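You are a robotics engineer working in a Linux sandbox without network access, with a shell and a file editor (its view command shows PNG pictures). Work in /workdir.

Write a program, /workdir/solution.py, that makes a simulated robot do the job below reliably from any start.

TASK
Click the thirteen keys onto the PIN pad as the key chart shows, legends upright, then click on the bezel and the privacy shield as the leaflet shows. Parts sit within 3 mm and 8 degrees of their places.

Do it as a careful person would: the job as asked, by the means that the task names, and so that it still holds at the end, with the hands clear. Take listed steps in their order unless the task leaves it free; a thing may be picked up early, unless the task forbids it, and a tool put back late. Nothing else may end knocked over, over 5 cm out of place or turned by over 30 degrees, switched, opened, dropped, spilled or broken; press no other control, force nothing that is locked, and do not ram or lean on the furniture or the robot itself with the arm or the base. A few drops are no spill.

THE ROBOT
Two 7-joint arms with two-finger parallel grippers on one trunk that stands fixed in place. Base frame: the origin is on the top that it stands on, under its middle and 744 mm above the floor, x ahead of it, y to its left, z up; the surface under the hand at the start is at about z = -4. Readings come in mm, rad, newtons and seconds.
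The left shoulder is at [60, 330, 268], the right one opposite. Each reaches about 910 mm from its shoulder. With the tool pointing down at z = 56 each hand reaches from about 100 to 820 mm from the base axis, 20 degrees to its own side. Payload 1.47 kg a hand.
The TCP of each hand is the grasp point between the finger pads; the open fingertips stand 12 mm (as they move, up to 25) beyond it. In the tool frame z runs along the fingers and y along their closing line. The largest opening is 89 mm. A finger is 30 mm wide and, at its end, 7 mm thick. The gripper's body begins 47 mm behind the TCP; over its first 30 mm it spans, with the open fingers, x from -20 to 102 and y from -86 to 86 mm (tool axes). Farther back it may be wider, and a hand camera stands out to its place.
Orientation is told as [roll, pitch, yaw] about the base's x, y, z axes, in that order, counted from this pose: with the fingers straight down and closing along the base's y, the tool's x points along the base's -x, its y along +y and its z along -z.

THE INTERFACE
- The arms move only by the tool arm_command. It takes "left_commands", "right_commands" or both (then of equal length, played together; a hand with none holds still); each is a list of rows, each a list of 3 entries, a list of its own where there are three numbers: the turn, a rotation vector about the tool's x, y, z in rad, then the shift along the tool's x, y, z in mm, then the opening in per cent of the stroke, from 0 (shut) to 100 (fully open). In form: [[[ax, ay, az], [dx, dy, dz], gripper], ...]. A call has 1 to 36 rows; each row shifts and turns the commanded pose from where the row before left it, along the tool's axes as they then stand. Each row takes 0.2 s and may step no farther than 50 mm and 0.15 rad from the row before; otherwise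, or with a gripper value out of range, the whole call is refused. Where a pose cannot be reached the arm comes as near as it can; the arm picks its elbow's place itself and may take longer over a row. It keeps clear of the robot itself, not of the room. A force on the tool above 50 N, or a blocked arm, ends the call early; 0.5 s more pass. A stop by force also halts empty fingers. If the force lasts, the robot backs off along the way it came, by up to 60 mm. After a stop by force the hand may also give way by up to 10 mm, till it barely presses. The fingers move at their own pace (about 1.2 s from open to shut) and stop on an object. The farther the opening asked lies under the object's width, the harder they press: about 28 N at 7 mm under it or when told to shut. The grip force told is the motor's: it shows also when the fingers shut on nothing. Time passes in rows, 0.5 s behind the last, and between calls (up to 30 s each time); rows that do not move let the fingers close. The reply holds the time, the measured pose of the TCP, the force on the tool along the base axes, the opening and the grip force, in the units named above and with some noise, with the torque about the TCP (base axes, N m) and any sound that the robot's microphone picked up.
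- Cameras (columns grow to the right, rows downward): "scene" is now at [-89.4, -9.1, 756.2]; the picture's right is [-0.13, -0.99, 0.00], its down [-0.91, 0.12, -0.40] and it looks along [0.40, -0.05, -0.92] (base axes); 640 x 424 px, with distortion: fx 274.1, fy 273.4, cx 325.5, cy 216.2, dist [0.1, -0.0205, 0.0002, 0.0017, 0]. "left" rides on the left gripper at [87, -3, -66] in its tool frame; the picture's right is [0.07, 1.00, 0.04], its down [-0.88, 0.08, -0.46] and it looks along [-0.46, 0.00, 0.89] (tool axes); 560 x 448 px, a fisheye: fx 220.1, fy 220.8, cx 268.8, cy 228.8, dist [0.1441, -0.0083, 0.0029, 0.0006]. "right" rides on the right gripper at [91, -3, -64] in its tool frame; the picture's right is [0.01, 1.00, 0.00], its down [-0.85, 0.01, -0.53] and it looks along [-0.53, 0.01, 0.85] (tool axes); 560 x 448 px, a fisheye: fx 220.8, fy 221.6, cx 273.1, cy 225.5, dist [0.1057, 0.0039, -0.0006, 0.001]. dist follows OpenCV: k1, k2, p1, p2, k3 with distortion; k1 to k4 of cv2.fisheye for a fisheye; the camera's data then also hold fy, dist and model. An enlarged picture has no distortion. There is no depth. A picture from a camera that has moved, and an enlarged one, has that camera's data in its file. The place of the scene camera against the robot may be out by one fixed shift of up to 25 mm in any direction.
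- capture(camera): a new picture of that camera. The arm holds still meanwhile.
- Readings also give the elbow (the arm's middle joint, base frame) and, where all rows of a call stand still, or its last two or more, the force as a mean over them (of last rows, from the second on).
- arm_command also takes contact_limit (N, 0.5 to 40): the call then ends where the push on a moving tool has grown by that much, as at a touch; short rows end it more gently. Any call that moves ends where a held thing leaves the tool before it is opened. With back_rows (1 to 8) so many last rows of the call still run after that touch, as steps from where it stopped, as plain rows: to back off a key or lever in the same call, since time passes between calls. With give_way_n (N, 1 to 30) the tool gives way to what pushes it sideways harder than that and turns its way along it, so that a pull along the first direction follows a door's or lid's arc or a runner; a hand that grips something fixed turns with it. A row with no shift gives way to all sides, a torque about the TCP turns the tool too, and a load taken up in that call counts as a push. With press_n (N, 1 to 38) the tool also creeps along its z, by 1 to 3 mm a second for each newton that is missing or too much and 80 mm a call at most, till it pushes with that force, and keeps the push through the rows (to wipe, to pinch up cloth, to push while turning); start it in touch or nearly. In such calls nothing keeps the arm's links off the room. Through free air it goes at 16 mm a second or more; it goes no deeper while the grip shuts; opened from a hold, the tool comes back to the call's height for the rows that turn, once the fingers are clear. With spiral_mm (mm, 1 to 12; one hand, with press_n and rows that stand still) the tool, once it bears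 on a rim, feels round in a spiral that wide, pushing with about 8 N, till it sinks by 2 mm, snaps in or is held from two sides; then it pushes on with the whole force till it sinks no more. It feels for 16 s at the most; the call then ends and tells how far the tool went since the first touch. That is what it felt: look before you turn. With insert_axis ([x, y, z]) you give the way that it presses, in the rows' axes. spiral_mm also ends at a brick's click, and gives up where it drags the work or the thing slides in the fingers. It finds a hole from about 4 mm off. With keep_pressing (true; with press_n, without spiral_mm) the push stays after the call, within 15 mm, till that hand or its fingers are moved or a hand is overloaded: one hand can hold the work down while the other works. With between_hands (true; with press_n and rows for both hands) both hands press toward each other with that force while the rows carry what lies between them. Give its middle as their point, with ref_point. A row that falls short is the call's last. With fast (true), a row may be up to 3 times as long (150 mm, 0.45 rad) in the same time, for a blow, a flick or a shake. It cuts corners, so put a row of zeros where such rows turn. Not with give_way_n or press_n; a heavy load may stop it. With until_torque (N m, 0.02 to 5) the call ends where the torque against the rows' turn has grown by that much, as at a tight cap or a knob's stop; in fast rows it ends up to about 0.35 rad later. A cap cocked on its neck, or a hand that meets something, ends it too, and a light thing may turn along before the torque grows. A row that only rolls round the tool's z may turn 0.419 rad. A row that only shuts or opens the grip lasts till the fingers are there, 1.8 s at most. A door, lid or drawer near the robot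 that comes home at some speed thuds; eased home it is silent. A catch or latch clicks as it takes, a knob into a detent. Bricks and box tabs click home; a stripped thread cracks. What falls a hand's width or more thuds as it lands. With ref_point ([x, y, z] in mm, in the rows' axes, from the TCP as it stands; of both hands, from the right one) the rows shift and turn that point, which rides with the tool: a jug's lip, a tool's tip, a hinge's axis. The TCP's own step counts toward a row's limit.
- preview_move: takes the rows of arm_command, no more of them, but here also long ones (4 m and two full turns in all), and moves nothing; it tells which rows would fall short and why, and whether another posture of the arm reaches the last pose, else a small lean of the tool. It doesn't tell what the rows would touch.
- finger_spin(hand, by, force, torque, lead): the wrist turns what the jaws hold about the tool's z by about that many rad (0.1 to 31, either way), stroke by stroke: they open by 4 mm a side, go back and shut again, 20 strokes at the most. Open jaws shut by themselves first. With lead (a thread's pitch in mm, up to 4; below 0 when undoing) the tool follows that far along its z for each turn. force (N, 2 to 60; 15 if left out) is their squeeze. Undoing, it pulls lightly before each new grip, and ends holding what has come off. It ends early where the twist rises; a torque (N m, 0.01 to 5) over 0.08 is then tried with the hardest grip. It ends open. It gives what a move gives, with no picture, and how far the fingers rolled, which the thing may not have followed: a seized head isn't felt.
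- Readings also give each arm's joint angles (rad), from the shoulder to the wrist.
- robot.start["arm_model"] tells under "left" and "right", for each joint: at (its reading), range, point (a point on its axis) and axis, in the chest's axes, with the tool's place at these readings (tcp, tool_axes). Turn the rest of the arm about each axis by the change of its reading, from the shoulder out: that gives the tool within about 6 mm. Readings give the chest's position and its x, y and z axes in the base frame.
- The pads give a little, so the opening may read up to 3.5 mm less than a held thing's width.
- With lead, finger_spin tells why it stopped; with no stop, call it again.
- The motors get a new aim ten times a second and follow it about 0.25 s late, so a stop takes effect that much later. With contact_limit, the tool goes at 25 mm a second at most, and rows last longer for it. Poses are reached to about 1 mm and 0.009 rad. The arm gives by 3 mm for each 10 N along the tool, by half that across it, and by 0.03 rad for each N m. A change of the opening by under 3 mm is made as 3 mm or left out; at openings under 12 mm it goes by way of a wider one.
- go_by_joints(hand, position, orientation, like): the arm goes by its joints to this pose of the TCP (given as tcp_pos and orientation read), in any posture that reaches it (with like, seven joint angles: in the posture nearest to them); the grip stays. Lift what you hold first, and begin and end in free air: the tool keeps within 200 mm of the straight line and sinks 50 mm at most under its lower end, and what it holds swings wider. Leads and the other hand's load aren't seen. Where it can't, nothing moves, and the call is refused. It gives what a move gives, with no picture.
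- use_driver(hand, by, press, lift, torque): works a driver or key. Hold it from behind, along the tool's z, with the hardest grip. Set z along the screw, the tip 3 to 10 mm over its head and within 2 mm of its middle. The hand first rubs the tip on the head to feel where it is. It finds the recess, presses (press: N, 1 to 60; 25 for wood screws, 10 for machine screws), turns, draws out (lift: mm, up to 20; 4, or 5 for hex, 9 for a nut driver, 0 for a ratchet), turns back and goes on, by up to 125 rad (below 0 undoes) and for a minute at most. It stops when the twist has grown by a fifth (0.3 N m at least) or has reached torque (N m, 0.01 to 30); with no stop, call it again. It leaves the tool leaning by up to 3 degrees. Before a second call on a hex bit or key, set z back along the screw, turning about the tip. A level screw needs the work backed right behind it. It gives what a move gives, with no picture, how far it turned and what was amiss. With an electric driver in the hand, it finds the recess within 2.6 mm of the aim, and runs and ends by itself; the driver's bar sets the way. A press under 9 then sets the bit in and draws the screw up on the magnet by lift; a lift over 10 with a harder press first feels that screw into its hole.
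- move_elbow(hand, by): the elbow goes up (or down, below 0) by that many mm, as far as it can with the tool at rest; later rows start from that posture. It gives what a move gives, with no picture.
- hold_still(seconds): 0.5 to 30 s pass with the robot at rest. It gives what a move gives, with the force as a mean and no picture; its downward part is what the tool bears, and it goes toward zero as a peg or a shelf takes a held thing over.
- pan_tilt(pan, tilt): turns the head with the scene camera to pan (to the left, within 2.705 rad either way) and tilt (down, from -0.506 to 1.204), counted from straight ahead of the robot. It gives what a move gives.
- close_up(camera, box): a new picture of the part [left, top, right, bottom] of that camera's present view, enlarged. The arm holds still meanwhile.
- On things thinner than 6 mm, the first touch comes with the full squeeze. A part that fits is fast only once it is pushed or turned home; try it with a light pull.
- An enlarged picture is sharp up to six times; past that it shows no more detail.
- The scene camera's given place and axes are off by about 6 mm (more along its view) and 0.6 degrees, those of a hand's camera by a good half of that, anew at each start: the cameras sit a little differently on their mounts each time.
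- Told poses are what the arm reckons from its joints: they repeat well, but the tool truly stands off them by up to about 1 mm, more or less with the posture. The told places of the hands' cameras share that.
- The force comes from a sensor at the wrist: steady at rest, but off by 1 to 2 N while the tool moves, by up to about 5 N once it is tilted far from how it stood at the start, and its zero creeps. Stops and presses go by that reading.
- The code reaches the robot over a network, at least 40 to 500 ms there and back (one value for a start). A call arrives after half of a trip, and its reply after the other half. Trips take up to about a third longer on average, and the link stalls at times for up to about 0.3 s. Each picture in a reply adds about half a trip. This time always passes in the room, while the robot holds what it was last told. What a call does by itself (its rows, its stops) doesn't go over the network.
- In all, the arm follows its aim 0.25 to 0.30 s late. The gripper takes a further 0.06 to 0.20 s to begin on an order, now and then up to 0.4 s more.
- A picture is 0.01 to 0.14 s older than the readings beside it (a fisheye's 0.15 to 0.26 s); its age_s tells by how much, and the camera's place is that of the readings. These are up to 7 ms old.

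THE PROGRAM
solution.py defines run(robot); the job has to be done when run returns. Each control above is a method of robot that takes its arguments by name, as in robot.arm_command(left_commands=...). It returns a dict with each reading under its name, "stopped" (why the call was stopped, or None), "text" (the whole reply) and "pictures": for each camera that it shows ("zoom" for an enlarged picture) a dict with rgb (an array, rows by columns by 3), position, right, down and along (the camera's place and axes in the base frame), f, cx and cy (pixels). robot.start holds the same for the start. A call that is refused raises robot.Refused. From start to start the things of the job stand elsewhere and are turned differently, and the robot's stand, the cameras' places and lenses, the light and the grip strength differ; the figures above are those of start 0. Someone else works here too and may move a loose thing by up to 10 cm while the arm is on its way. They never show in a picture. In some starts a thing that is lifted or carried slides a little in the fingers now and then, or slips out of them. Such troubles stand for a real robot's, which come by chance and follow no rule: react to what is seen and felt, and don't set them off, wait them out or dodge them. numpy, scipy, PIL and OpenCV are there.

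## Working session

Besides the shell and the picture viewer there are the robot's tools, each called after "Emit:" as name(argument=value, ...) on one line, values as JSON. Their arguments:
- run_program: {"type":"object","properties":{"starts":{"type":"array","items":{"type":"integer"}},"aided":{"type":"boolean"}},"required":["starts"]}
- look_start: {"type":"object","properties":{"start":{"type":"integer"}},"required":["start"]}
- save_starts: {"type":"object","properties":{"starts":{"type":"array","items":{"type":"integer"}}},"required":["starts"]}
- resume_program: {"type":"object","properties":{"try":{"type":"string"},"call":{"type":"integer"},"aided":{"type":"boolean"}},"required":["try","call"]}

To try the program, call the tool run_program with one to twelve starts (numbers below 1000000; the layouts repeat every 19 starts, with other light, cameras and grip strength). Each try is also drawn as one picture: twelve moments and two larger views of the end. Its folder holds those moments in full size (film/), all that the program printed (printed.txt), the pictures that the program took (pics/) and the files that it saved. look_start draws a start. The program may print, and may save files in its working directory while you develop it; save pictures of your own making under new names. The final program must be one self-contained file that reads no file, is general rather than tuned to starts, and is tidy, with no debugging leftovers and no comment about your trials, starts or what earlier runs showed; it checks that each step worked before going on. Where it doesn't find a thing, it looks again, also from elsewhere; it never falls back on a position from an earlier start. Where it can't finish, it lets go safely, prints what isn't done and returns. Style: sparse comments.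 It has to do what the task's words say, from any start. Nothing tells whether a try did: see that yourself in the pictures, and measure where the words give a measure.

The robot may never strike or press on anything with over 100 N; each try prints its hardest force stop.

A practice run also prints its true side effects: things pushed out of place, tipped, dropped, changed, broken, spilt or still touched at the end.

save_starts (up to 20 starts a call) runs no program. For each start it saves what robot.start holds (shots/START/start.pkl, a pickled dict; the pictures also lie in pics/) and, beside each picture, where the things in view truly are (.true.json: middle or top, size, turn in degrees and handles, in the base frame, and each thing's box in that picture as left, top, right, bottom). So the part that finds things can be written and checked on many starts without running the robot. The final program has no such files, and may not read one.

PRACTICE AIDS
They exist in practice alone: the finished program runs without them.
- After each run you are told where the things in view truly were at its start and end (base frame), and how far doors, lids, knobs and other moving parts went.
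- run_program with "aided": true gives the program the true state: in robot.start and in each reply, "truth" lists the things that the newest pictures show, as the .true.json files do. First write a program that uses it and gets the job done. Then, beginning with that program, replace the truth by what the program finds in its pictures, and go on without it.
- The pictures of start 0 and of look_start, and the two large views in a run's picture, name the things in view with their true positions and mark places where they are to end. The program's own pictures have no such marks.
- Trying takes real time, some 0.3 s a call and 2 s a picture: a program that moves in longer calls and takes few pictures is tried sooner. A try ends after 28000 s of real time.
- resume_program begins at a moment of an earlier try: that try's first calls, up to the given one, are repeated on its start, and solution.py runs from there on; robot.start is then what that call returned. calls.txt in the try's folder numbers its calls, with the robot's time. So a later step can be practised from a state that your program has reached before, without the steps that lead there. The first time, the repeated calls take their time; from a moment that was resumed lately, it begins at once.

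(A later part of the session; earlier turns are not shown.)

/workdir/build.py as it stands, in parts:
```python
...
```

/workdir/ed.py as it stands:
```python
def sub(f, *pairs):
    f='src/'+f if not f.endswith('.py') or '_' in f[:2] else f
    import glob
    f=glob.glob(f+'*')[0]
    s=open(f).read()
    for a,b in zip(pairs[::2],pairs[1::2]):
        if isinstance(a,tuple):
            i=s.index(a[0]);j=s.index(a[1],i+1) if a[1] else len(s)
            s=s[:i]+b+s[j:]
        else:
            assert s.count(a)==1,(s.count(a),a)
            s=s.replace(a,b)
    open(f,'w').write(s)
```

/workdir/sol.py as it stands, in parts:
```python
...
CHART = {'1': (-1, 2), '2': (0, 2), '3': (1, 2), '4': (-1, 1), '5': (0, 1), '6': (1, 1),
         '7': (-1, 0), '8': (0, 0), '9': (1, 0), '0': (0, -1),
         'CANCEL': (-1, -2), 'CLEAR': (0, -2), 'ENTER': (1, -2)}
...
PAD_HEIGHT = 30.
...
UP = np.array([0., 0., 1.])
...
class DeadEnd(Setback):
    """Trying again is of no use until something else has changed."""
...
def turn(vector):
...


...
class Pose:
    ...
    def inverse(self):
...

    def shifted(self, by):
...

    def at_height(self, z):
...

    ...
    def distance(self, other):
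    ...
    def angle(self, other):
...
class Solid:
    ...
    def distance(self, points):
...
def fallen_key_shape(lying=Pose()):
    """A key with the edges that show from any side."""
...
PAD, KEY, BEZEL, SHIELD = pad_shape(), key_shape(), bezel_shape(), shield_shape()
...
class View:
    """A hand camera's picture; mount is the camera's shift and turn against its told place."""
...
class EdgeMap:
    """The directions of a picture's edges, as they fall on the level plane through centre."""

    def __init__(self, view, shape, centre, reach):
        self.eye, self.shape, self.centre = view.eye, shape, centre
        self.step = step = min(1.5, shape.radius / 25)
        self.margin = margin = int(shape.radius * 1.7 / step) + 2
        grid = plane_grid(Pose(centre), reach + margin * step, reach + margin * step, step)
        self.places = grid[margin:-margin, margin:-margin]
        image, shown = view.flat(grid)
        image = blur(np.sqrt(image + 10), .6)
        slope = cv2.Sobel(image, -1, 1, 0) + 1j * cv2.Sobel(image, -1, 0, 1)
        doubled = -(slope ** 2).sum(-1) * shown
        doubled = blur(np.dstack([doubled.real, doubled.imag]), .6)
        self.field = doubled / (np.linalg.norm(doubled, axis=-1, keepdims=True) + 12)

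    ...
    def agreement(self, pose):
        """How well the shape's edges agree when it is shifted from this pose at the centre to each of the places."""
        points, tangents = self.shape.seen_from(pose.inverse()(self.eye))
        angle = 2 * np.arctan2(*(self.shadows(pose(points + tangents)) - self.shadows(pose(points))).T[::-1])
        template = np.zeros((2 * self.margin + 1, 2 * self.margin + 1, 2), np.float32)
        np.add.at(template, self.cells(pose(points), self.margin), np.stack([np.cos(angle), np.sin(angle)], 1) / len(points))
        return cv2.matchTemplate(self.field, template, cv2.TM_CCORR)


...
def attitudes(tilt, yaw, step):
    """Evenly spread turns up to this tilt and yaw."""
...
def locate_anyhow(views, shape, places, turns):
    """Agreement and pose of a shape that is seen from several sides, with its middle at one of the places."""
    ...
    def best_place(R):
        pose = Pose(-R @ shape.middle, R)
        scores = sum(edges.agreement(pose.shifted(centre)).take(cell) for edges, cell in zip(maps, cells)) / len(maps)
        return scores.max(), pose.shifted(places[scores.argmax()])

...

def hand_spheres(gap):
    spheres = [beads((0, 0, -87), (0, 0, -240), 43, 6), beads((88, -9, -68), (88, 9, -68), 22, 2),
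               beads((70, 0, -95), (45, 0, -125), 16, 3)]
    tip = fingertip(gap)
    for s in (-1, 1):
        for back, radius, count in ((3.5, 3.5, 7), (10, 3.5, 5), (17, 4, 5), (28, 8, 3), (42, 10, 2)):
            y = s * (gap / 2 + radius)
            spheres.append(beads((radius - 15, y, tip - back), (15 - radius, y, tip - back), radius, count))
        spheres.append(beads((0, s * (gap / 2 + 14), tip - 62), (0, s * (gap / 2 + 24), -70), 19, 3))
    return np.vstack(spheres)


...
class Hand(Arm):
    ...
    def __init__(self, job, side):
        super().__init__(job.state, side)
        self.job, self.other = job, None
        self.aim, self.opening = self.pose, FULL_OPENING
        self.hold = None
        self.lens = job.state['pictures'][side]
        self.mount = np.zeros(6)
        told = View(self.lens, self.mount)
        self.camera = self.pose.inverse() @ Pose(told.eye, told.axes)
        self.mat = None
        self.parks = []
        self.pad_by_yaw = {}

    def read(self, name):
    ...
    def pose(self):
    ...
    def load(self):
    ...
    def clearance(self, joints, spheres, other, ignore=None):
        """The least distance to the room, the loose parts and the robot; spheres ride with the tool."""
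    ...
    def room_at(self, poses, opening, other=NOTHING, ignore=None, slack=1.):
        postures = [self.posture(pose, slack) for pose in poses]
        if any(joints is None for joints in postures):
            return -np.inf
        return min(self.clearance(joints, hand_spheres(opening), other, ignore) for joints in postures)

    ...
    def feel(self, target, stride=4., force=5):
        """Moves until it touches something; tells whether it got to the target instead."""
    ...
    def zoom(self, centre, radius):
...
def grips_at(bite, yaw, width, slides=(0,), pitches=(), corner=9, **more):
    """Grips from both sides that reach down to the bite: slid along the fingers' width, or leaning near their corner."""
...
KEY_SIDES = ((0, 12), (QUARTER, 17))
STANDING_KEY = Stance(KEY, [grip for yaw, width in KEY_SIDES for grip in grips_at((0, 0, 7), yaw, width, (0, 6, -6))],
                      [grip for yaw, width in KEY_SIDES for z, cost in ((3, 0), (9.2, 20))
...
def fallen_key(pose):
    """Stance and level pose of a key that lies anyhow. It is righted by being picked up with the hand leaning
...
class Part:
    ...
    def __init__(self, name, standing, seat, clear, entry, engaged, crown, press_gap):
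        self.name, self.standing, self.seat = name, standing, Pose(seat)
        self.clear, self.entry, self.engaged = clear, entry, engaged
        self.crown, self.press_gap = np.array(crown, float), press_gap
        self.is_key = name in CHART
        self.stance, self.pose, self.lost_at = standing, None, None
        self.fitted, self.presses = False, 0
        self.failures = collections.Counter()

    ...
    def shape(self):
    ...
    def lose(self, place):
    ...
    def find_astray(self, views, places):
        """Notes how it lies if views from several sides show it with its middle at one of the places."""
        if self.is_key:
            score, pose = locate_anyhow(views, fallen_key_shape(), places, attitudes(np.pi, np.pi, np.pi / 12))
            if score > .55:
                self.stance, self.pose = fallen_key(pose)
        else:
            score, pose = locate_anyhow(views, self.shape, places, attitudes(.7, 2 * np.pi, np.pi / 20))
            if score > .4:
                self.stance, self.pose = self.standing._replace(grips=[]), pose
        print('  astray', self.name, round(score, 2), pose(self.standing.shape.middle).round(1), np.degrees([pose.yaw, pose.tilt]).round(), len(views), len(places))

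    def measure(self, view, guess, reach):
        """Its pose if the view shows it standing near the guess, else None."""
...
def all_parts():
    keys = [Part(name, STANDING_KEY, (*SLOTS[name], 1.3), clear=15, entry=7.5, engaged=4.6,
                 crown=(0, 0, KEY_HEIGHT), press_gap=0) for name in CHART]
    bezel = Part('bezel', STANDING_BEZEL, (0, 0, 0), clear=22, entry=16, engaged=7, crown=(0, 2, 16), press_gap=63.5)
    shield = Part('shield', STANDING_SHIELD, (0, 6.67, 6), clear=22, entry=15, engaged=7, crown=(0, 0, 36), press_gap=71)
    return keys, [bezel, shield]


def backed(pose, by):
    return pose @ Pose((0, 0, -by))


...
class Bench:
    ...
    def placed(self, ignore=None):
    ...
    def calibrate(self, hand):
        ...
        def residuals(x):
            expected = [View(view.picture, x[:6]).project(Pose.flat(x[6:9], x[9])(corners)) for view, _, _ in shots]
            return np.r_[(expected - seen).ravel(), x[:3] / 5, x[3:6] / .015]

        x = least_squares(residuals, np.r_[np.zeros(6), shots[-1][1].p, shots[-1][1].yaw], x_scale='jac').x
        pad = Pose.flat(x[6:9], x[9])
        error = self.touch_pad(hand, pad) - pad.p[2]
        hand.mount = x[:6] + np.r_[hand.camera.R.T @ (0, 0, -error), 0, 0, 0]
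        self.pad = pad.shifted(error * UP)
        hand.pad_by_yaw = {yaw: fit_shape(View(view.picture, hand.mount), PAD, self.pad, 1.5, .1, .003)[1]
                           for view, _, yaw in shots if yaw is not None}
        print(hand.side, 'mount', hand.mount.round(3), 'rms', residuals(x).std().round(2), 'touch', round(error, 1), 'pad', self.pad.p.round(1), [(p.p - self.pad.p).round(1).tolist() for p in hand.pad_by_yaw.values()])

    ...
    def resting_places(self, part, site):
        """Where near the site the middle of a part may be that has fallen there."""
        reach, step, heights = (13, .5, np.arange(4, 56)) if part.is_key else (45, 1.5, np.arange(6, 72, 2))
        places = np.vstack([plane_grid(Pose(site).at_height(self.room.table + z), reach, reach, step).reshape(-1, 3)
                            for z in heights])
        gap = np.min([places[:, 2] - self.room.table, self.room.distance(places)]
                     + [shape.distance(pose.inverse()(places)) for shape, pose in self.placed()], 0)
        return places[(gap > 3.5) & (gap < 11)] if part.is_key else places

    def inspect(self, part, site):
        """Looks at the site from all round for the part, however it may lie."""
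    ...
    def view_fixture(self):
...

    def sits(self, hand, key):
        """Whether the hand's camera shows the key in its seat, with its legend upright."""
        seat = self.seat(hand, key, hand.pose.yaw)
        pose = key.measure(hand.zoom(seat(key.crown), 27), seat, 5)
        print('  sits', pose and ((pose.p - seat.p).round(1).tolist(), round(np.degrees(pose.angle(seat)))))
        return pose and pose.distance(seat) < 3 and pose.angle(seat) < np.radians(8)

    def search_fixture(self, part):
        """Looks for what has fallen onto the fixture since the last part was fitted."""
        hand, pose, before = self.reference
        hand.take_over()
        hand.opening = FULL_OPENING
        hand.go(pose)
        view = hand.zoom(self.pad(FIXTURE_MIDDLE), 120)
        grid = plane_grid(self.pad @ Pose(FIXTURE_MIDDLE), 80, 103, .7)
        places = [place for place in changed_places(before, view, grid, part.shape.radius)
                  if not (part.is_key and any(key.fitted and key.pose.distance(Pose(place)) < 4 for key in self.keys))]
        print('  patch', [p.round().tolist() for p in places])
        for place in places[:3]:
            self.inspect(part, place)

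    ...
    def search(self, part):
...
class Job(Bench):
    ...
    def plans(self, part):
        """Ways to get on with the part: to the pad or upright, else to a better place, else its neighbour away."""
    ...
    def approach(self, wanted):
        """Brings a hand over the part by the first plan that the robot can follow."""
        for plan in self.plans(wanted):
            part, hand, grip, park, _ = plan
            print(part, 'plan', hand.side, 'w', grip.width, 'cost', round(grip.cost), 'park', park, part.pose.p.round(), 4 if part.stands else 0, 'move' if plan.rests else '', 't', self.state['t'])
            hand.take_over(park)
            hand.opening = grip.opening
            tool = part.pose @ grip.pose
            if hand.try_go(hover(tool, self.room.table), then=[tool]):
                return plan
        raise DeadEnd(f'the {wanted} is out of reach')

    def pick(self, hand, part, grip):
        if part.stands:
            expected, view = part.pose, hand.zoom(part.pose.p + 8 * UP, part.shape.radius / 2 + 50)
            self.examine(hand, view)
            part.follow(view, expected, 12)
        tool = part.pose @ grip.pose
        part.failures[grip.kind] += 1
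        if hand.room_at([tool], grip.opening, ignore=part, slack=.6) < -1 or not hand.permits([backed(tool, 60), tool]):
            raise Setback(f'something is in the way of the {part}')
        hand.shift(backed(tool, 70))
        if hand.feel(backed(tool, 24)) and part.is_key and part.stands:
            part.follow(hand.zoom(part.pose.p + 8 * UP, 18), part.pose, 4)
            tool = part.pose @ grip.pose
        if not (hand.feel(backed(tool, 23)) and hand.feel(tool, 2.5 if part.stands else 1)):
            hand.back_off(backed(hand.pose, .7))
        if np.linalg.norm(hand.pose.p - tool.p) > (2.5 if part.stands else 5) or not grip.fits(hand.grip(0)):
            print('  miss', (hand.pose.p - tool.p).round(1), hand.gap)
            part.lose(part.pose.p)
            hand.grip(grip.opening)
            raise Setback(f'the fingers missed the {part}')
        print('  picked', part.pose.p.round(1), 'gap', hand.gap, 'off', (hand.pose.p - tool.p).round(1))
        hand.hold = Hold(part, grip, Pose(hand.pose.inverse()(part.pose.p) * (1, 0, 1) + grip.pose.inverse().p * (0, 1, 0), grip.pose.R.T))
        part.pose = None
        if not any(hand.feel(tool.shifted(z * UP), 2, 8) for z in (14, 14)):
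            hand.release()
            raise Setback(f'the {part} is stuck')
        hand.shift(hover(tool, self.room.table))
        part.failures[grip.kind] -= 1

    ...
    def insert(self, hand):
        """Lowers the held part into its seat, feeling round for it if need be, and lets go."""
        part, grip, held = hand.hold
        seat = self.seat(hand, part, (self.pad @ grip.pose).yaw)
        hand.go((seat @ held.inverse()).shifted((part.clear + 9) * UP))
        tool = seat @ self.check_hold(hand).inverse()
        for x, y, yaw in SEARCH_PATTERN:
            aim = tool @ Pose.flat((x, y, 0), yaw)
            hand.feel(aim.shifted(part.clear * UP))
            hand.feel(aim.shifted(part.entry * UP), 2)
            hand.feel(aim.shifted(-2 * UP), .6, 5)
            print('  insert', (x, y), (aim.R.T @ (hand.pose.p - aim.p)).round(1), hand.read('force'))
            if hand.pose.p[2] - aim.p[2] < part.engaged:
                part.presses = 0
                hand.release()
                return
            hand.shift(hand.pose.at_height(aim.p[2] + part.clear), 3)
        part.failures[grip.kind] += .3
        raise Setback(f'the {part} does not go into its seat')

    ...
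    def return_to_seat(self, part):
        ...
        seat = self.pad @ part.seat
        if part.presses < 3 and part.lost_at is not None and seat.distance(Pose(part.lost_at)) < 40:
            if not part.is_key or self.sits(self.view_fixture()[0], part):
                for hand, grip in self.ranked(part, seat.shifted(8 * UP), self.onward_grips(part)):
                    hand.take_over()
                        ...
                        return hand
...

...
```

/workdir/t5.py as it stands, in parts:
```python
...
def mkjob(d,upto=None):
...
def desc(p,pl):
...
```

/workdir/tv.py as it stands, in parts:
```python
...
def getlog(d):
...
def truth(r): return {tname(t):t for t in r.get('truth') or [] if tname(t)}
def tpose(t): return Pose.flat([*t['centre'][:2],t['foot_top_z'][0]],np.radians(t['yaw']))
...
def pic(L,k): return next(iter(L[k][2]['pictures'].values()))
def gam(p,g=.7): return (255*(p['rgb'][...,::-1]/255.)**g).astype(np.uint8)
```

```bash
cd /workdir && grep -B1 "astray" runs/015_start39/out.txt | grep -B1 -E "astray (9 0.54|ENTER 0.5)" | head -20; cat mont.py; cat > t20.py <<'E'
from t5 import *
def inspections(d):
    """(name, site, views, score, pose middle, truth) for every inspection of a run"""
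    L=getlog(d);out=open(d+'/out.txt').read();res=[]
    mounts={s:np.array(re.search(s+r' mount \[([^]]*)\]',out)[1].split(),float) for s in('left','right')}
    for m in re.finditer(r'inspect \[([^]]*)\] (\S+)\n  astray (\w+) (\S+) \[([^]]*)\] \[[^]]*\] (\d+)',out):
        t=float(m[2]);ks=[k for k,(n,a,r) in enumerate(L) if n=='close_up' and tt(L,k)<=t+.01][-int(m[6]):]
        V=[View(pic(L,k),mounts[L[k][1]['camera']]) for k in ks];T={}
        for k in ks: T.update(truth(L[k][2]))
        res.append((m[3],np.array(m[1].split(),float),V,float(m[4]),np.array(m[5].split(),float),T,t))
    return res
def tt(L,k):
    while 't' not in L[k][2]: k-=1
    return L[k][2]['t']
if __name__=='__main__':
    I=inspections('runs/015_start39')
    pickle.dump([x for d in(38,39,40,41) for x in [(d,)+y for y in inspections(f'runs/015_start{d}')]],open('/tmp/insp.pkl','wb'))
    ims=[]
    for nm,site,V,s,p,T,t in I:
        if (nm,s) in(('9',.54),('ENTER',.5),('ENTER',.54)): ims+=[gam(v.picture,.8) for v in V][:5]
    cv2.imwrite('pics/m.png',np.vstack([np.hstack([cv2.resize(i,(280,280)) for i in ims[k:k+5]]) for k in range(0,len(ims)//5*5,5)]))
E
python3 t20.py
```

```text
  inspect [326.3  56.7  23.3] 1692.2
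  astray 9 0.54 [328.8  57.7  32.3] [133. 103.] 5 31686
--
  inspect [447.5 -30.   -1.7] 3677.6
  astray ENTER 0.5 [451.  -28.5  -1.7] [ 46. 171.] 5 19663
--
  inspect [334.9  48.6  23.3] 3943.8
  astray ENTER 0.59 [334.9  44.6  28.3] [124. 176.] 5 32419
--
  inspect [455.  -22.5  -1.7] 4214.9
  astray ENTER 0.51 [ 4.53e+02 -2.90e+01  3.00e-01] [ 46. 175.] 5 19663
--
  inspect [452.5 -25.   -1.7] 4770.0
  astray ENTER 0.57 [451.5 -28.5  -1.7] [ 45. 174.] 5 19663
--
  inspect [ 240.  -127.5   -1.7] 4952.7
  astray ENTER 0.54 [ 240.  -127.5    0.3] [-116.   98.] 5 19663
import sys,cv2,numpy as np
def mont(ims,n,sz=None,out='pics/m.png'):
    ims=[cv2.imread(i) if isinstance(i,str) else i for i in ims]
    if sz: ims=[cv2.resize(i,(sz,int(sz*i.shape[0]/i.shape[1])),interpolation=cv2.INTER_AREA) for i in ims]
    H=max(i.shape[0] for i in ims);W=max(i.shape[1] for i in ims)
    o=np.zeros((H*((len(ims)+n-1)//n),W*n,3),np.uint8)
    for k,i in enumerate(ims):
        if i.ndim==2:i=np.dstack([i]*3)
        o[k//n*H:k//n*H+i.shape[0],k%n*W:k%n*W+i.shape[1]]=i
    cv2.imwrite(out,o)
if __name__=='__main__':
    n=int(sys.argv[1]);sz=int(sys.argv[2]);g=float(sys.argv[3])
    mont([(255*(cv2.imread(f)/255.)**g).astype(np.uint8) for f in sys.argv[4:]],n,sz or None)
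```

View /workdir/pics/m.png

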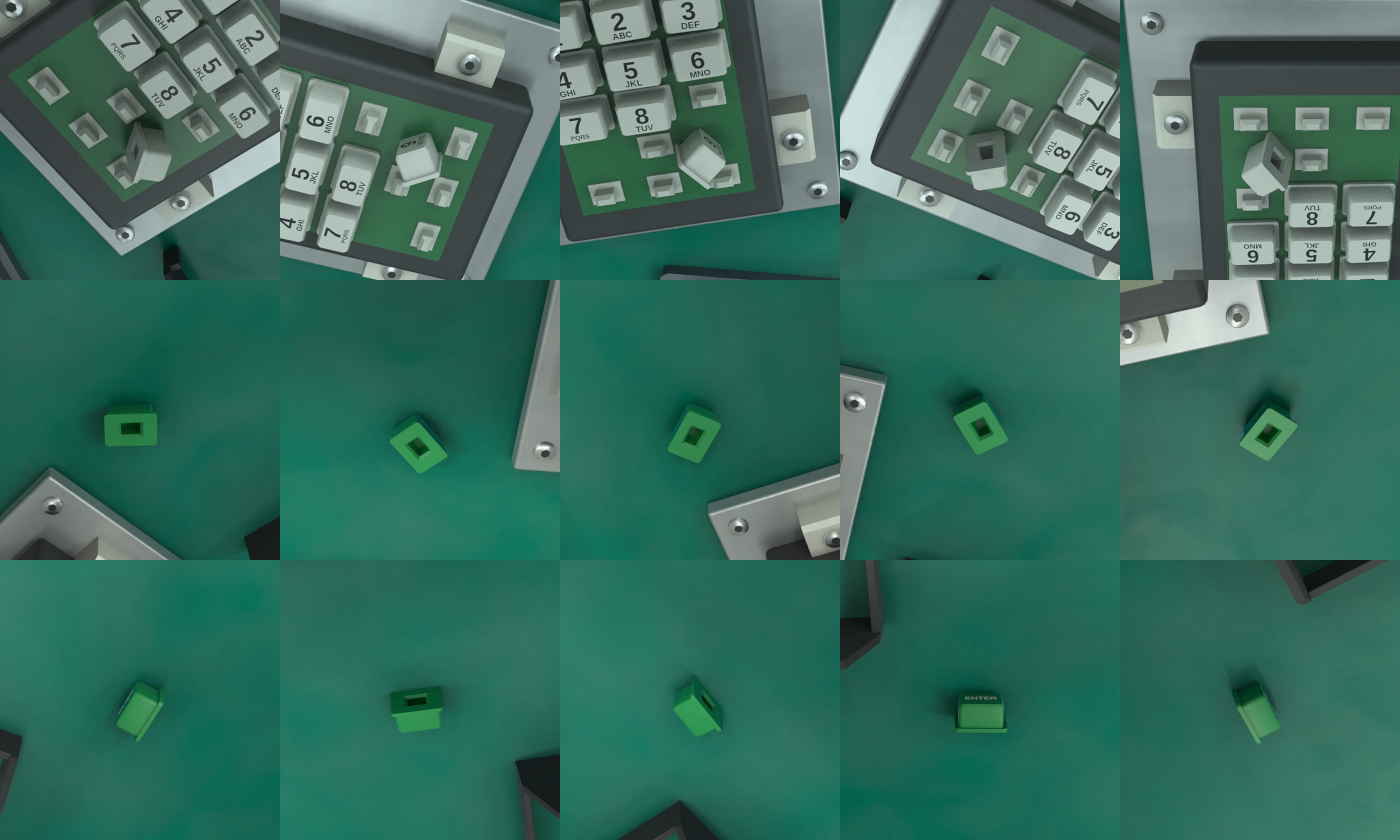

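```bash
cd /workdir && cat > t21.py <<'E'
from t5 import *
import sol,inspect as ins
I=load('/tmp/insp.pkl');jobs={}
src=ins.getsource(EdgeMap)
def variant(c,dil):
    s=src.replace('+ 12)',f'+ {c})')
    if dil: s=s.replace('return cv2.matchTemplate(self.field, template, cv2.TM_CCORR)','return cv2.dilate(cv2.matchTemplate(self.field, template, cv2.TM_CCORR), None)')
    exec(s,sol.__dict__)
seen=set()
for n,(d,nm,site,V,s,p,T,t) in enumerate(I):
    if n%2!=int(sys.argv[1]) or nm not in CHART: continue
    if d not in jobs: jobs[d]=mkjob(f'runs/015_start{d}')[0]
    j=jobs[d]
    fallen=[x for k,x in T.items() if k in CHART and x['tilt']>8 and np.linalg.norm((np.array(x['centre'])-site)[:2])<16]
    key=(d,bool(fallen),*(site[:2]//12))
    if key in seen and not fallen or (fallen and s>.73) or (not fallen and s<.3): continue
    seen.add(key)
    for q in j.parts: q.pose=tpose(T[q.name]) if q.name in T and T[q.name]['tilt']<=8 and q.name!=nm else None
    pl=j.resting_places(j.keys[0],site);o=[]
    for c,dil in((12,1),(4,0),(4,1),(1.5,1)):
        variant(c,dil);sc,pose=sol.locate_anyhow(V,fallen_key_shape(),pl,attitudes(np.pi,np.pi,np.pi/12))
        o.append(f'{sc:.2f}'+(f"/{np.linalg.norm(pose(KEY.middle)-fallen[0]['centre']):.0f}/{np.degrees(pose.tilt)-fallen[0]['tilt']:.0f}" if fallen else ''))
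    print('T' if fallen else 'F',d,nm,s,*o,j.pad.inverse()(site)[:2].round(),flush=True)
E
(OMP_NUM_THREADS=1 python3 t21.py 0 >/tmp/a0 & OMP_NUM_THREADS=1 python3 t21.py 1 > /tmp/a1; wait); sort /tmp/a0 /tmp/a1
```

```text
Still running in the background as job /tmp/bash_jobs.1000/68f5ab2a0174 (pid 5225).
```

```bash
sort /tmp/a0 /tmp/a1; ls /tmp/bash_jobs.1000/68f5ab2a0174
```

```text
F 38 1 0.78 0.81 0.82 0.84 0.85 [  14. -105.]
F 39 9 0.3 0.35 0.35 0.38 0.40 [-64.  98.]
F 39 9 0.3 0.36 0.36 0.40 0.43 [ -13. -104.]
F 39 9 0.32 0.34 0.34 0.36 0.38 [-70. -62.]
F 39 9 0.33 0.38 0.37 0.42 0.44 [64. 76.]
F 39 9 0.36 0.37 0.37 0.41 0.43 [ -32. -171.]
F 39 9 0.42 0.43 0.45 0.46 0.48 [-14. 207.]
T 38 3 0.69 0.74/0/0 0.77/1/0 0.81/0/0 0.84/0/0 [29. 27.]
T 38 9 0.58 0.68/1/-1 0.67/0/-6 0.74/1/-2 0.77/0/-6 [55. 24.]
T 39 1 0.63 0.71/1/0 0.67/2/-0 0.77/1/0 0.80/1/0 [-42. -74.]
T 39 1 0.68 0.77/1/-1 0.74/1/-1 0.84/1/1 0.87/1/2 [ 119. -141.]
T 39 2 0.69 0.77/2/0 0.76/1/0 0.85/2/2 0.88/2/2 [ 133. -239.]
T 39 4 0.58 0.69/2/-1 0.65/1/-3 0.76/2/-1 0.80/1/-1 [ 121. -101.]
T 39 4 0.72 0.80/1/1 0.77/0/-0 0.85/1/-1 0.87/1/-2 [-295.  101.]
T 39 8 0.66 0.70/1/1 0.73/1/-1 0.77/1/1 0.80/1/1 [ 3. -9.]
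T 39 8 0.72 0.79/1/1 0.78/1/-2 0.85/1/1 0.87/1/-1 [ 119. -138.]
T 39 9 0.54 0.65/2/2 0.66/2/1 0.73/2/2 0.77/2/2 [ 17. -21.]
pid
stderr
stdout
waiter
```

```bash
cd /workdir && cp sol.py /tmp/sol_015.py && python3 - <<'E'
from ed import sub
sub('b_',"+ 12)\n\n    def shadows","+ 2.5)\n\n    def shadows") if False else None
E
grep -n "EdgeMap(" src/*; sleep 570; sort /tmp/a0 /tmp/a1 | tail -n +8 | grep -v "^T 3[89] [0-9]"
```

```text
src/b_vision.py:101:    edges, results = EdgeMap(view, shape, centre, reach), []
src/b_vision.py:119:    maps = [EdgeMap(view, shape, centre, reach[:2].max() + .7 * reach[2]) for view in views]
F 39 9 0.32 0.34 0.34 0.36 0.38 [-70. -62.]
F 39 9 0.33 0.38 0.37 0.42 0.44 [64. 76.]
F 39 9 0.36 0.37 0.37 0.41 0.43 [ -32. -171.]
F 39 9 0.36 0.40 0.39 0.46 0.51 [612. 222.]
F 39 9 0.37 0.37 0.40 0.41 0.42 [ 21. 113.]
F 39 9 0.42 0.43 0.45 0.46 0.48 [-14. 207.]
F 39 9 0.42 0.43 0.45 0.48 0.49 [-14. 207.]
F 39 9 0.45 0.51 0.51 0.54 0.57 [ 326. -228.]
F 39 9 0.46 0.49 0.53 0.55 0.57 [ 447. -220.]
F 39 9 0.48 0.49 0.54 0.56 0.58 [ 437. -219.]
F 39 ENTER 0.31 0.33 0.34 0.37 0.39 [ 38. 112.]
```

```bash
cd /workdir && python3 - <<'E'
from ed import sub
sub('b_','''    """The directions of a picture's edges, as they fall on the level plane through centre."""

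    def __init__(self, view, shape, centre, reach):''','''    """The directions of a picture's edges on the level plane through centre; one of strength faint counts half."""

    def __init__(self, view, shape, centre, reach, faint=12):''',
'keepdims=True) + 12)','keepdims=True) + faint)',
"reach[:2].max() + .7 * reach[2]) for","reach[:2].max() + .7 * reach[2], faint=2) for",
'''        scores = sum(edges.agreement(pose.shifted(centre)).take(cell) for edges, cell in zip(maps, cells)) / len(maps)
''','''        agreements = [edges.agreement(pose.shifted(centre)) for edges in maps]
        scores = np.mean([(.2 * each + .8 * cv2.dilate(each, None)).take(cell) for each, cell in zip(agreements, cells)], 0)
''')
sub('d_','''def hand_spheres(gap):
''','''def hand_spheres(gap, leeway=0):
    """The hand's bulk in the tool's frame, the fingers made thinner by leeway."""
''',"(15 - radius, y, tip - back), radius, count))","(15 - radius, y, tip - back), radius - leeway, count))")
sub('e_','''        return min(self.clearance(joints, hand_spheres(opening), other, ignore) for joints in postures)''',
'''        spheres = hand_spheres(opening, ignore.leeway if ignore else 0)
        return min(self.clearance(joints, spheres, other, ignore) for joints in postures)''',
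"        self.mat = None\n","        self.mat = self.table = None\n")
sub('f_',"grips_at((0, 0, 7), yaw, width, (0, 6, -6))","grips_at((0, 0, 6.2), yaw, width, (0, 6, -6))",
"entry=7.5, engaged=4.6","entry=7.5, engaged=5.8",
"        self.fitted, self.presses = False, 0\n","        self.fitted, self.presses, self.leeway = False, 0, 0\n",
"if score > .55:","if score > .63:","if score > .4:","if score > .5:")
sub('g_','''        self.pad = pad.shifted(error * UP)
''','''        self.pad = pad.shifted(error * UP)
        hand.table = self.pad.p[2] - PAD_HEIGHT
''',
('        gap = np.min([places[:, 2] - self.room.table','\n    def inspect'),
'''        to_stems, *to_parts = [shape.distance(pose.inverse()(places)) for shape, pose in self.placed()]
        gap = np.min([places[:, 2] - self.room.table, self.room.distance(places)] + to_parts, 0)
        return places[(gap > 3.5) & (np.minimum(gap, to_stems) < 11)] if part.is_key else places
''',
('    def sits(self','    def search_fixture'),'''    def sits(self, hand, key):
        """Whether the hand's camera shows the key in its seat, with its legend upright."""
        seat = self.seat(hand, key, hand.pose.yaw)
        pose = key.measure(hand.zoom(seat(key.crown), 27), seat, 5)
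        #D print('  sits', pose and ((pose.p - seat.p).round(1).tolist(), round(np.degrees(pose.angle(seat)))))
        return in_place(pose, seat)

    def seen_in_seat(self, part):
        if part.is_key:
            return self.sits(self.view_fixture()[0], part)
        seat = self.pad @ part.seat
        self.inspect(part, seat.p)
        if not in_place(part.pose, seat):
            return False
        part.lose(seat.p)
        return True

''')
sub('f_','''def backed(pose''','''def in_place(pose, seat):
    return bool(pose) and pose.distance(seat) < 3 and pose.angle(seat) < np.radians(8)


def backed(pose''')
sub('h_','''                return plan
        raise DeadEnd(f'the {wanted} is out of reach')''','''                return plan
        if wanted.leeway > 5:
            raise DeadEnd(f'the {wanted} is out of reach')
        # The room's model errs on the safe side, and the fingers go in by feel.
        wanted.leeway += 3
        return self.approach(wanted)''',
"expected, view = part.pose, hand.zoom(part.pose.p + 8 * UP, part.shape.radius / 2 + 50)",
"expected = part.pose.at_height(hand.table)\n            view = hand.zoom(expected.p + 8 * UP, part.shape.radius / 2 + 50)",
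"        part.pose = None\n        if not any","        part.pose, part.presses, part.leeway = None, 0, 0\n        if not any",
"                part.presses = 0\n","",
"            if not part.is_key or self.sits(self.view_fixture()[0], part):","            if not (part.is_key or part.presses) or self.seen_in_seat(part):")
E
sort /tmp/a0 /tmp/a1 | grep -v "^. 3[89] [0-9]"; ls /tmp/bash_jobs.1000/68f5ab2a0174
```

```text
F 39 ENTER 0.31 0.33 0.34 0.37 0.39 [ 38. 112.]
pid
stderr
stdout
waiter
```

```bash
cd /workdir && kill -- -$(cat /tmp/bash_jobs.1000/68f5ab2a0174/pid); python3 build.py && python3 - <<'E'
s=open('t21.py').read()
s=s.replace("if n%2!=int(sys.argv[1]) or nm not in CHART: continue","if n%2!=int(sys.argv[1]) or (d<40 and nm.isdigit()): continue")
s=s.replace("if key in seen and not fallen or (fallen and s>.73) or (not fallen and s<.3): continue","""if nm not in CHART: fallen=[T[nm]] if nm in T else []
    elif key in seen and not fallen or (fallen and s>.66) or (not fallen and s<.4): continue""")
s=s[:s.index("    pl=j.resting")]+'''    q=next(q for q in j.parts if q.name==nm);q.lose(site);t=time.time()
    print('T' if fallen else 'F',d,s,fallen and (fallen[0]['centre'],fallen[0]['tilt']),end=' ');q.find_astray(V,j.resting_places(q,site));print(round(time.time()-t),end=' ',flush=True)
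'''
open('t21.py','w').write(s)
E
(OMP_NUM_THREADS=1 timeout 560 python3 t21.py 0 >/tmp/a0 & OMP_NUM_THREADS=1 timeout 560 python3 t21.py 1 > /tmp/a1; wait); cat /tmp/a0 /tmp/a1
```

```text
T 38 0.57 ([373.0, 107.0, 18.0], 6)   astray shield 0.71 [372. 107.  14.] [12.  8.] 5 122793
51 F 39 0.59 []   astray ENTER 0.78 [334.9  44.1  28.3] [126. 179.] 5 34088
29 F 39 0.71 []   astray ENTER 0.86 [ 243.5 -127.5    3.3] [172.  99.] 5 19663
25 F 39 0.4 []   astray ENTER 0.48 [550.5  87.   45.3] [88. 86.] 3 54946
25 F 39 0.57 []   astray ENTER 0.78 [452.  -28.5  -1.7] [ 45. 179.] 5 19663
26 T 39 0.54 ([241.0, -128.0, 0.0], 97)   astray ENTER 0.81 [ 240.  -128.     0.3] [-115.   97.] 5 19663
27 F 39 0.44 []   astray ENTER 0.57 [ 134.  -270.    -2.7] [-0. 75.] 3 19663
16 T 39 0.64 ([241.0, -128.0, 0.0], 97)   astray ENTER 0.86 [ 241.  -128.     0.3] [-99.  98.] 5 19663
26 F 40 0.4 []   astray 9 0.56 [357.6 -13.3  38.6] [96.  4.] 5 27189
29 T 41 0.65 ([302.0, -3.0, 36.0], 98)   astray 5 0.81 [302.9  -1.8  36. ] [-28.  99.] 5 34038
28 T 41 0.31 ([287.0, 189.0, 8.0], 0)   astray bezel 0.38 [538.5  12.5  22. ] [10. 46.] 5 122793
52 F 39 0.5 []   astray ENTER 0.74 [451.5 -30.   -1.7] [ 45. 177.] 5 19663
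25 F 39 0.42 []   astray ENTER 0.9 [313.   73.3  31.3] [93.  2.] 5 39038
28 F 39 0.67 []   astray ENTER 0.81 [211.  -51.5  -0.7] [111. 178.] 5 19663
25 F 39 0.51 []   astray ENTER 0.71 [453.5 -28.5  -1.7] [ 45. 175.] 5 19663
25 F 39 0.45 []   astray ENTER 0.84 [364.7  52.9  30.3] [93.  5.] 5 39326
29 F 39 0.42 []   astray ENTER 0.55 [ 135.5 -383.5   -1.7] [44. 75.] 3 19663
16 F 39 0.48 []   astray ENTER 0.6 [365.   75.4  39.3] [93. 16.] 5 21300
30 F 40 0.8 []   astray 3 0.86 [320.5 143.5  -2.4] [ 12. 179.] 5 19663
26 F 41 0.7 []   astray 2 0.85 [ 378.5 -161.5    4. ] [ 96. 178.] 5 19663
25 
```

```bash
cd /workdir && python3 - <<'E'
from ed import sub
sub('f_',"if score > .63:","if score > .66:")
E
python3 build.py x_drop.py rec.py && cat > t19.py <<'E'
from t5 import *
j,L=mkjob('runs/015_start40')
p=j.keys[3]
pose=Pose((526,-203,j.room.table+11),turn(UP*np.radians(-6))@turn((0,np.pi,0)))
p.stance,p.pose=fallen_key(pose)
for p.leeway in(0,3,6):
    t=time.time();print(desc(p,next(j.plans(p),None)),time.time()-t)
E
python3 t19.py
```

```text
NONE[ 526. -203.] 5.769845724105835
rc27[ 526. -203.]w19.000000000000114->[210. -10.] 3.0525219440460205
rc27[ 526. -203.]w19.000000000000114->[210. -10.] 2.982574701309204
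```

Emit:
run_program(starts=[42,43,44,45,46], aided=true)

```text
start 42: the program ran to its end; ended at 2049 s after 1062 calls; force stops 0; side effects: none; picture: runs/016_start42/film.png
truly, at the start (base frame, mm): number one key middle [310.0, 67.0, -2.0], turned -91.0 degrees; number two key middle [257.0, -339.0, -2.0], turned 79.0 degrees; number three key middle [451.0, -115.0, -2.0], turned 74.0 degrees; number four key middle [115.0, -99.0, -2.0], turned -8.0 degrees; number five key middle [340.0, -151.0, -2.0], turned -180.0 degrees; number six key middle [273.0, 162.0, -2.0], turned 18.0 degrees; number seven key middle [223.0, -138.0, -2.0], turned -97.0 degrees; number eight key middle [106.0, 95.0, -2.0], turned -91.0 degrees; number nine key middle [440.0, -35.0, -2.0], turned -30.0 degrees; number zero key middle [137.0, -201.0, -2.0], turned 135.0 degrees; cancel key middle [180.0, -152.0, -2.0], turned 21.0 degrees; clear key middle [280.0, 127.0, -2.0], turned -18.0 degrees; enter key middle [212.0, 61.0, -2.0], turned -99.0 degrees; key bezel middle [119.0, 211.0, 0.0], turned -65.0 degrees; privacy shield middle [389.0, -443.0, 10.0], turned -168.0 degrees; key chart middle [395.0, 305.0, 125.0], turned -83.0 degrees
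truly, at the end (base frame, mm): number one key middle [314.0, -8.0, 29.0], turned -76.0 degrees; number two key middle [319.0, -30.0, 29.0], turned -74.0 degrees; number three key middle [325.0, -51.0, 29.0], turned -77.0 degrees; number four key middle [298.0, -12.0, 29.0], turned -76.0 degrees; number five key middle [303.0, -34.0, 29.0], turned -75.0 degrees; number six key middle [308.0, -55.0, 29.0], turned -76.0 degrees; number seven key middle [281.0, -16.0, 29.0], turned -76.0 degrees; number eight key middle [286.0, -38.0, 29.0], turned -76.0 degrees; number nine key middle [292.0, -59.0, 29.0], turned -77.0 degrees; number zero key middle [270.0, -42.0, 29.0], turned -77.0 degrees; cancel key middle [248.0, -25.0, 29.0], turned -75.0 degrees; clear key middle [253.0, -46.0, 29.0], turned -76.0 degrees; enter key middle [259.0, -67.0, 29.0], turned -77.0 degrees; key bezel middle [288.0, -37.0, 30.0], turned -76.0 degrees; privacy shield middle [293.0, -36.0, 46.0], turned -76.0 degrees; pin pad leaflet middle [614.0, -133.0, 125.0], turned -75.0 degrees

calls 1063 real 1778 cpu 324

start 43: the program ran to its end; ended at 2571 s after 1442 calls; force stops 1, the hardest at 50 N; side effects: none; picture: runs/016_start43/film.png
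truly, at the start (base frame, mm): number one key middle [132.0, 169.0, -1.0], turned -110.0 degrees; number two key middle [199.0, -258.0, -1.0], turned 46.0 degrees; number three key middle [422.0, -202.0, -1.0], turned 83.0 degrees; number four key middle [373.0, 8.0, -1.0], turned 105.0 degrees; number five key middle [216.0, -216.0, -1.0], turned 68.0 degrees; number six key middle [350.0, -268.0, -1.0], turned 111.0 degrees; number seven key middle [244.0, -392.0, -1.0], turned 117.0 degrees; number eight key middle [323.0, 81.0, -1.0], turned -161.0 degrees; number nine key middle [269.0, 123.0, -1.0], turned 151.0 degrees; number zero key middle [219.0, -80.0, -1.0], turned 140.0 degrees; cancel key middle [468.0, -134.0, -1.0], turned -40.0 degrees; clear key middle [445.0, 174.0, -1.0], turned -84.0 degrees; enter key middle [470.0, -199.0, -1.0], turned -42.0 degrees; key bezel middle [171.0, 58.0, 2.0], turned 165.0 degrees; privacy shield middle [391.0, -341.0, 12.0], turned -61.0 degrees; pin pad leaflet middle [610.0, -283.0, 126.0], turned -91.0 degrees
truly, at the end (base frame, mm): number one key middle [360.0, -86.0, 30.0], turned -94.0 degrees; number two key middle [359.0, -108.0, 30.0], turned -93.0 degrees; number three key middle [358.0, -130.0, 30.0], turned -94.0 degrees; number four key middle [343.0, -85.0, 30.0], turned -93.0 degrees; number five key middle [342.0, -107.0, 30.0], turned -94.0 degrees; number six key middle [341.0, -129.0, 30.0], turned -92.0 degrees; number seven key middle [326.0, -84.0, 30.0], turned -93.0 degrees; number eight key middle [325.0, -106.0, 30.0], turned -93.0 degrees; number nine key middle [324.0, -128.0, 30.0], turned -93.0 degrees; number zero key middle [308.0, -106.0, 30.0], turned -93.0 degrees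; cancel key middle [292.0, -83.0, 30.0], turned -94.0 degrees; clear key middle [291.0, -105.0, 30.0], turned -92.0 degrees; enter key middle [290.0, -127.0, 30.0], turned -94.0 degrees; key bezel middle [327.0, -107.0, 32.0], turned -93.0 degrees; privacy shield middle [332.0, -107.0, 48.0], turned -92.0 degrees; pin pad leaflet middle [610.0, -283.0, 126.0], turned -91.0 degrees

calls 1443 real 2292 cpu 513

start 44: the program ran to its end; ended at 1993 s after 1072 calls; force stops 0; side effects: none; picture: runs/016_start44/film.png
truly, at the start (base frame, mm): number one key middle [48.0, 182.0, -2.0], turned -54.0 degrees; number two key middle [362.0, 439.0, -2.0], turned -15.0 degrees; number three key middle [213.0, 10.0, -2.0], turned -69.0 degrees; number four key middle [303.0, -275.0, -2.0], turned 137.0 degrees; number five key middle [185.0, 214.0, -2.0], turned -135.0 degrees; number six key middle [284.0, 441.0, -2.0], turned 172.0 degrees; number seven key middle [384.0, -14.0, -2.0], turned 111.0 degrees; number eight key middle [198.0, 61.0, -2.0], turned 136.0 degrees; number nine key middle [296.0, 276.0, -2.0], turned 23.0 degrees; number zero key middle [471.0, 218.0, -2.0], turned -134.0 degrees; cancel key middle [285.0, 52.0, -2.0], turned -80.0 degrees; clear key middle [234.0, 296.0, -2.0], turned 89.0 degrees; enter key middle [122.0, 35.0, -2.0], turned 136.0 degrees; key bezel middle [413.0, 284.0, 1.0], turned -97.0 degrees; privacy shield middle [393.0, -153.0, 11.0], turned -47.0 degrees; pin pad leaflet middle [592.0, -48.0, 125.0], turned -87.0 degrees
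truly, at the end (base frame, mm): number one key middle [347.0, 163.0, 29.0], turned -88.0 degrees; number two key middle [347.0, 141.0, 29.0], turned -88.0 degrees; number three key middle [348.0, 119.0, 29.0], turned -88.0 degrees; number four key middle [330.0, 162.0, 29.0], turned -89.0 degrees; number five key middle [330.0, 140.0, 29.0], turned -85.0 degrees; number six key middle [331.0, 118.0, 29.0], turned -89.0 degrees; number seven key middle [313.0, 162.0, 29.0], turned -88.0 degrees; number eight key middle [313.0, 140.0, 29.0], turned -87.0 degrees; number nine key middle [314.0, 118.0, 29.0], turned -86.0 degrees; number zero key middle [296.0, 140.0, 29.0], turned -87.0 degrees; cancel key middle [279.0, 161.0, 29.0], turned -89.0 degrees; clear key middle [279.0, 139.0, 29.0], turned -88.0 degrees; enter key middle [280.0, 117.0, 29.0], turned -91.0 degrees; key bezel middle [315.0, 140.0, 31.0], turned -88.0 degrees; privacy shield middle [320.0, 140.0, 47.0], turned -88.0 degrees; key chart middle [600.0, 294.0, 125.0], turned -90.0 degrees
truly, parts that move: first receipt printer turns from 0 (shut) to 40 (open) degrees: -0 at the start, -0 to -0 on the way, -0 at the end

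calls 1073 real 1647 cpu 273

start 45: the program ran to its end; ended at 2825 s after 1505 calls; force stops 0; side effects: none; picture: runs/016_start45/film.png
truly, at the start (base frame, mm): number one key middle [93.0, 5.0, -4.0], turned -105.0 degrees; number two key middle [314.0, -299.0, -4.0], turned -37.0 degrees; number three key middle [141.0, 284.0, -4.0], turned 30.0 degrees; number four key middle [464.0, -286.0, -4.0], turned -13.0 degrees; number five key middle [451.0, -118.0, -4.0], turned 82.0 degrees; number six key middle [409.0, -321.0, -4.0], turned -35.0 degrees; number seven key middle [123.0, 217.0, -4.0], turned 176.0 degrees; number eight key middle [160.0, 168.0, -4.0], turned 120.0 degrees; number nine key middle [420.0, 72.0, -4.0], turned 35.0 degrees; number zero key middle [228.0, 286.0, -4.0], turned 89.0 degrees; cancel key middle [185.0, -95.0, -4.0], turned -38.0 degrees; clear key middle [373.0, -197.0, -4.0], turned -92.0 degrees; enter key middle [235.0, -190.0, -4.0], turned 32.0 degrees; key bezel middle [261.0, 164.0, -1.0], turned -144.0 degrees; privacy shield middle [284.0, -394.0, 9.0], turned -36.0 degrees; pin pad leaflet middle [633.0, -149.0, 123.0], turned -81.0 degrees
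truly, at the end (base frame, mm): number one key middle [354.0, 0.0, 27.0], turned -84.0 degrees; number two key middle [357.0, -21.0, 27.0], turned -82.0 degrees; number three key middle [141.0, 284.0, -4.0], turned 30.0 degrees; number four key middle [337.0, -2.0, 27.0], turned -79.0 degrees; number five key middle [341.0, -24.0, 27.0], turned -80.0 degrees; number six key middle [344.0, -46.0, 27.0], turned -82.0 degrees; number seven key middle [321.0, -5.0, 27.0], turned -83.0 degrees; number eight key middle [324.0, -26.0, 27.0], turned -80.0 degrees; number nine key middle [327.0, -48.0, 27.0], turned -82.0 degrees; number zero key middle [307.0, -29.0, 27.0], turned -82.0 degrees; cancel key middle [287.0, -10.0, 27.0], turned -82.0 degrees; clear key middle [290.0, -31.0, 27.0], turned -84.0 degrees; enter key middle [293.0, -53.0, 27.0], turned -82.0 degrees; key bezel middle [261.0, 164.0, -1.0], turned -144.0 degrees; privacy shield middle [284.0, -394.0, 9.0], turned -36.0 degrees
Stopped: the key 3 is out of reach. Not fitted: key 3, bezel, shield
calls 1506 real 2539 cpu 650

start 46: the program ran to its end; ended at 2702 s after 1436 calls; force stops 1, the hardest at 50 N; side effects: none; picture: runs/016_start46/film.png
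truly, at the start (base frame, mm): number one key middle [219.0, 366.0, 3.0], turned 91.0 degrees; number two key middle [254.0, -222.0, 3.0], turned 163.0 degrees; number three key middle [209.0, 99.0, 3.0], turned -143.0 degrees; number four key middle [218.0, 455.0, 3.0], turned -144.0 degrees; number five key middle [212.0, 169.0, 3.0], turned -60.0 degrees; number six key middle [391.0, 245.0, 3.0], turned -62.0 degrees; number seven key middle [294.0, -301.0, 3.0], turned 157.0 degrees; number eight key middle [155.0, 299.0, 3.0], turned -105.0 degrees; number nine key middle [449.0, 87.0, 3.0], turned -138.0 degrees; number zero key middle [230.0, 2.0, 3.0], turned -29.0 degrees; cancel key middle [154.0, 120.0, 3.0], turned -138.0 degrees; clear key middle [227.0, -118.0, 3.0], turned -151.0 degrees; enter key middle [248.0, 238.0, 3.0], turned -91.0 degrees; key bezel middle [345.0, -43.0, 5.0], turned -88.0 degrees; privacy shield middle [381.0, -196.0, 15.0], turned 14.0 degrees; pin pad leaflet middle [570.0, -113.0, 130.0], turned -93.0 degrees
truly, at the end (base frame, mm): number one key middle [364.0, 129.0, 34.0], turned -94.0 degrees; number two key middle [362.0, 107.0, 34.0], turned -95.0 degrees; number three key middle [361.0, 85.0, 34.0], turned -94.0 degrees; number four key middle [347.0, 131.0, 34.0], turned -95.0 degrees; number five key middle [345.0, 109.0, 34.0], turned -94.0 degrees; number six key middle [344.0, 87.0, 34.0], turned -94.0 degrees; number seven key middle [330.0, 132.0, 34.0], turned -95.0 degrees; number eight key middle [328.0, 110.0, 34.0], turned -94.0 degrees; number nine key middle [327.0, 88.0, 34.0], turned -95.0 degrees; number zero key middle [312.0, 111.0, 34.0], turned -91.0 degrees; cancel key middle [296.0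, 134.0, 34.0], turned -97.0 degrees; clear key middle [295.0, 112.0, 34.0], turned -95.0 degrees; enter key middle [293.0, 90.0, 34.0], turned -93.0 degrees; key bezel middle [330.0, 110.0, 35.0], turned -94.0 degrees; privacy shield middle [335.0, 109.0, 51.0], turned -94.0 degrees; pin pad leaflet middle [570.0, -113.0, 130.0], turned -93.0 degrees

calls 1437 real 2201 cpu 394
```

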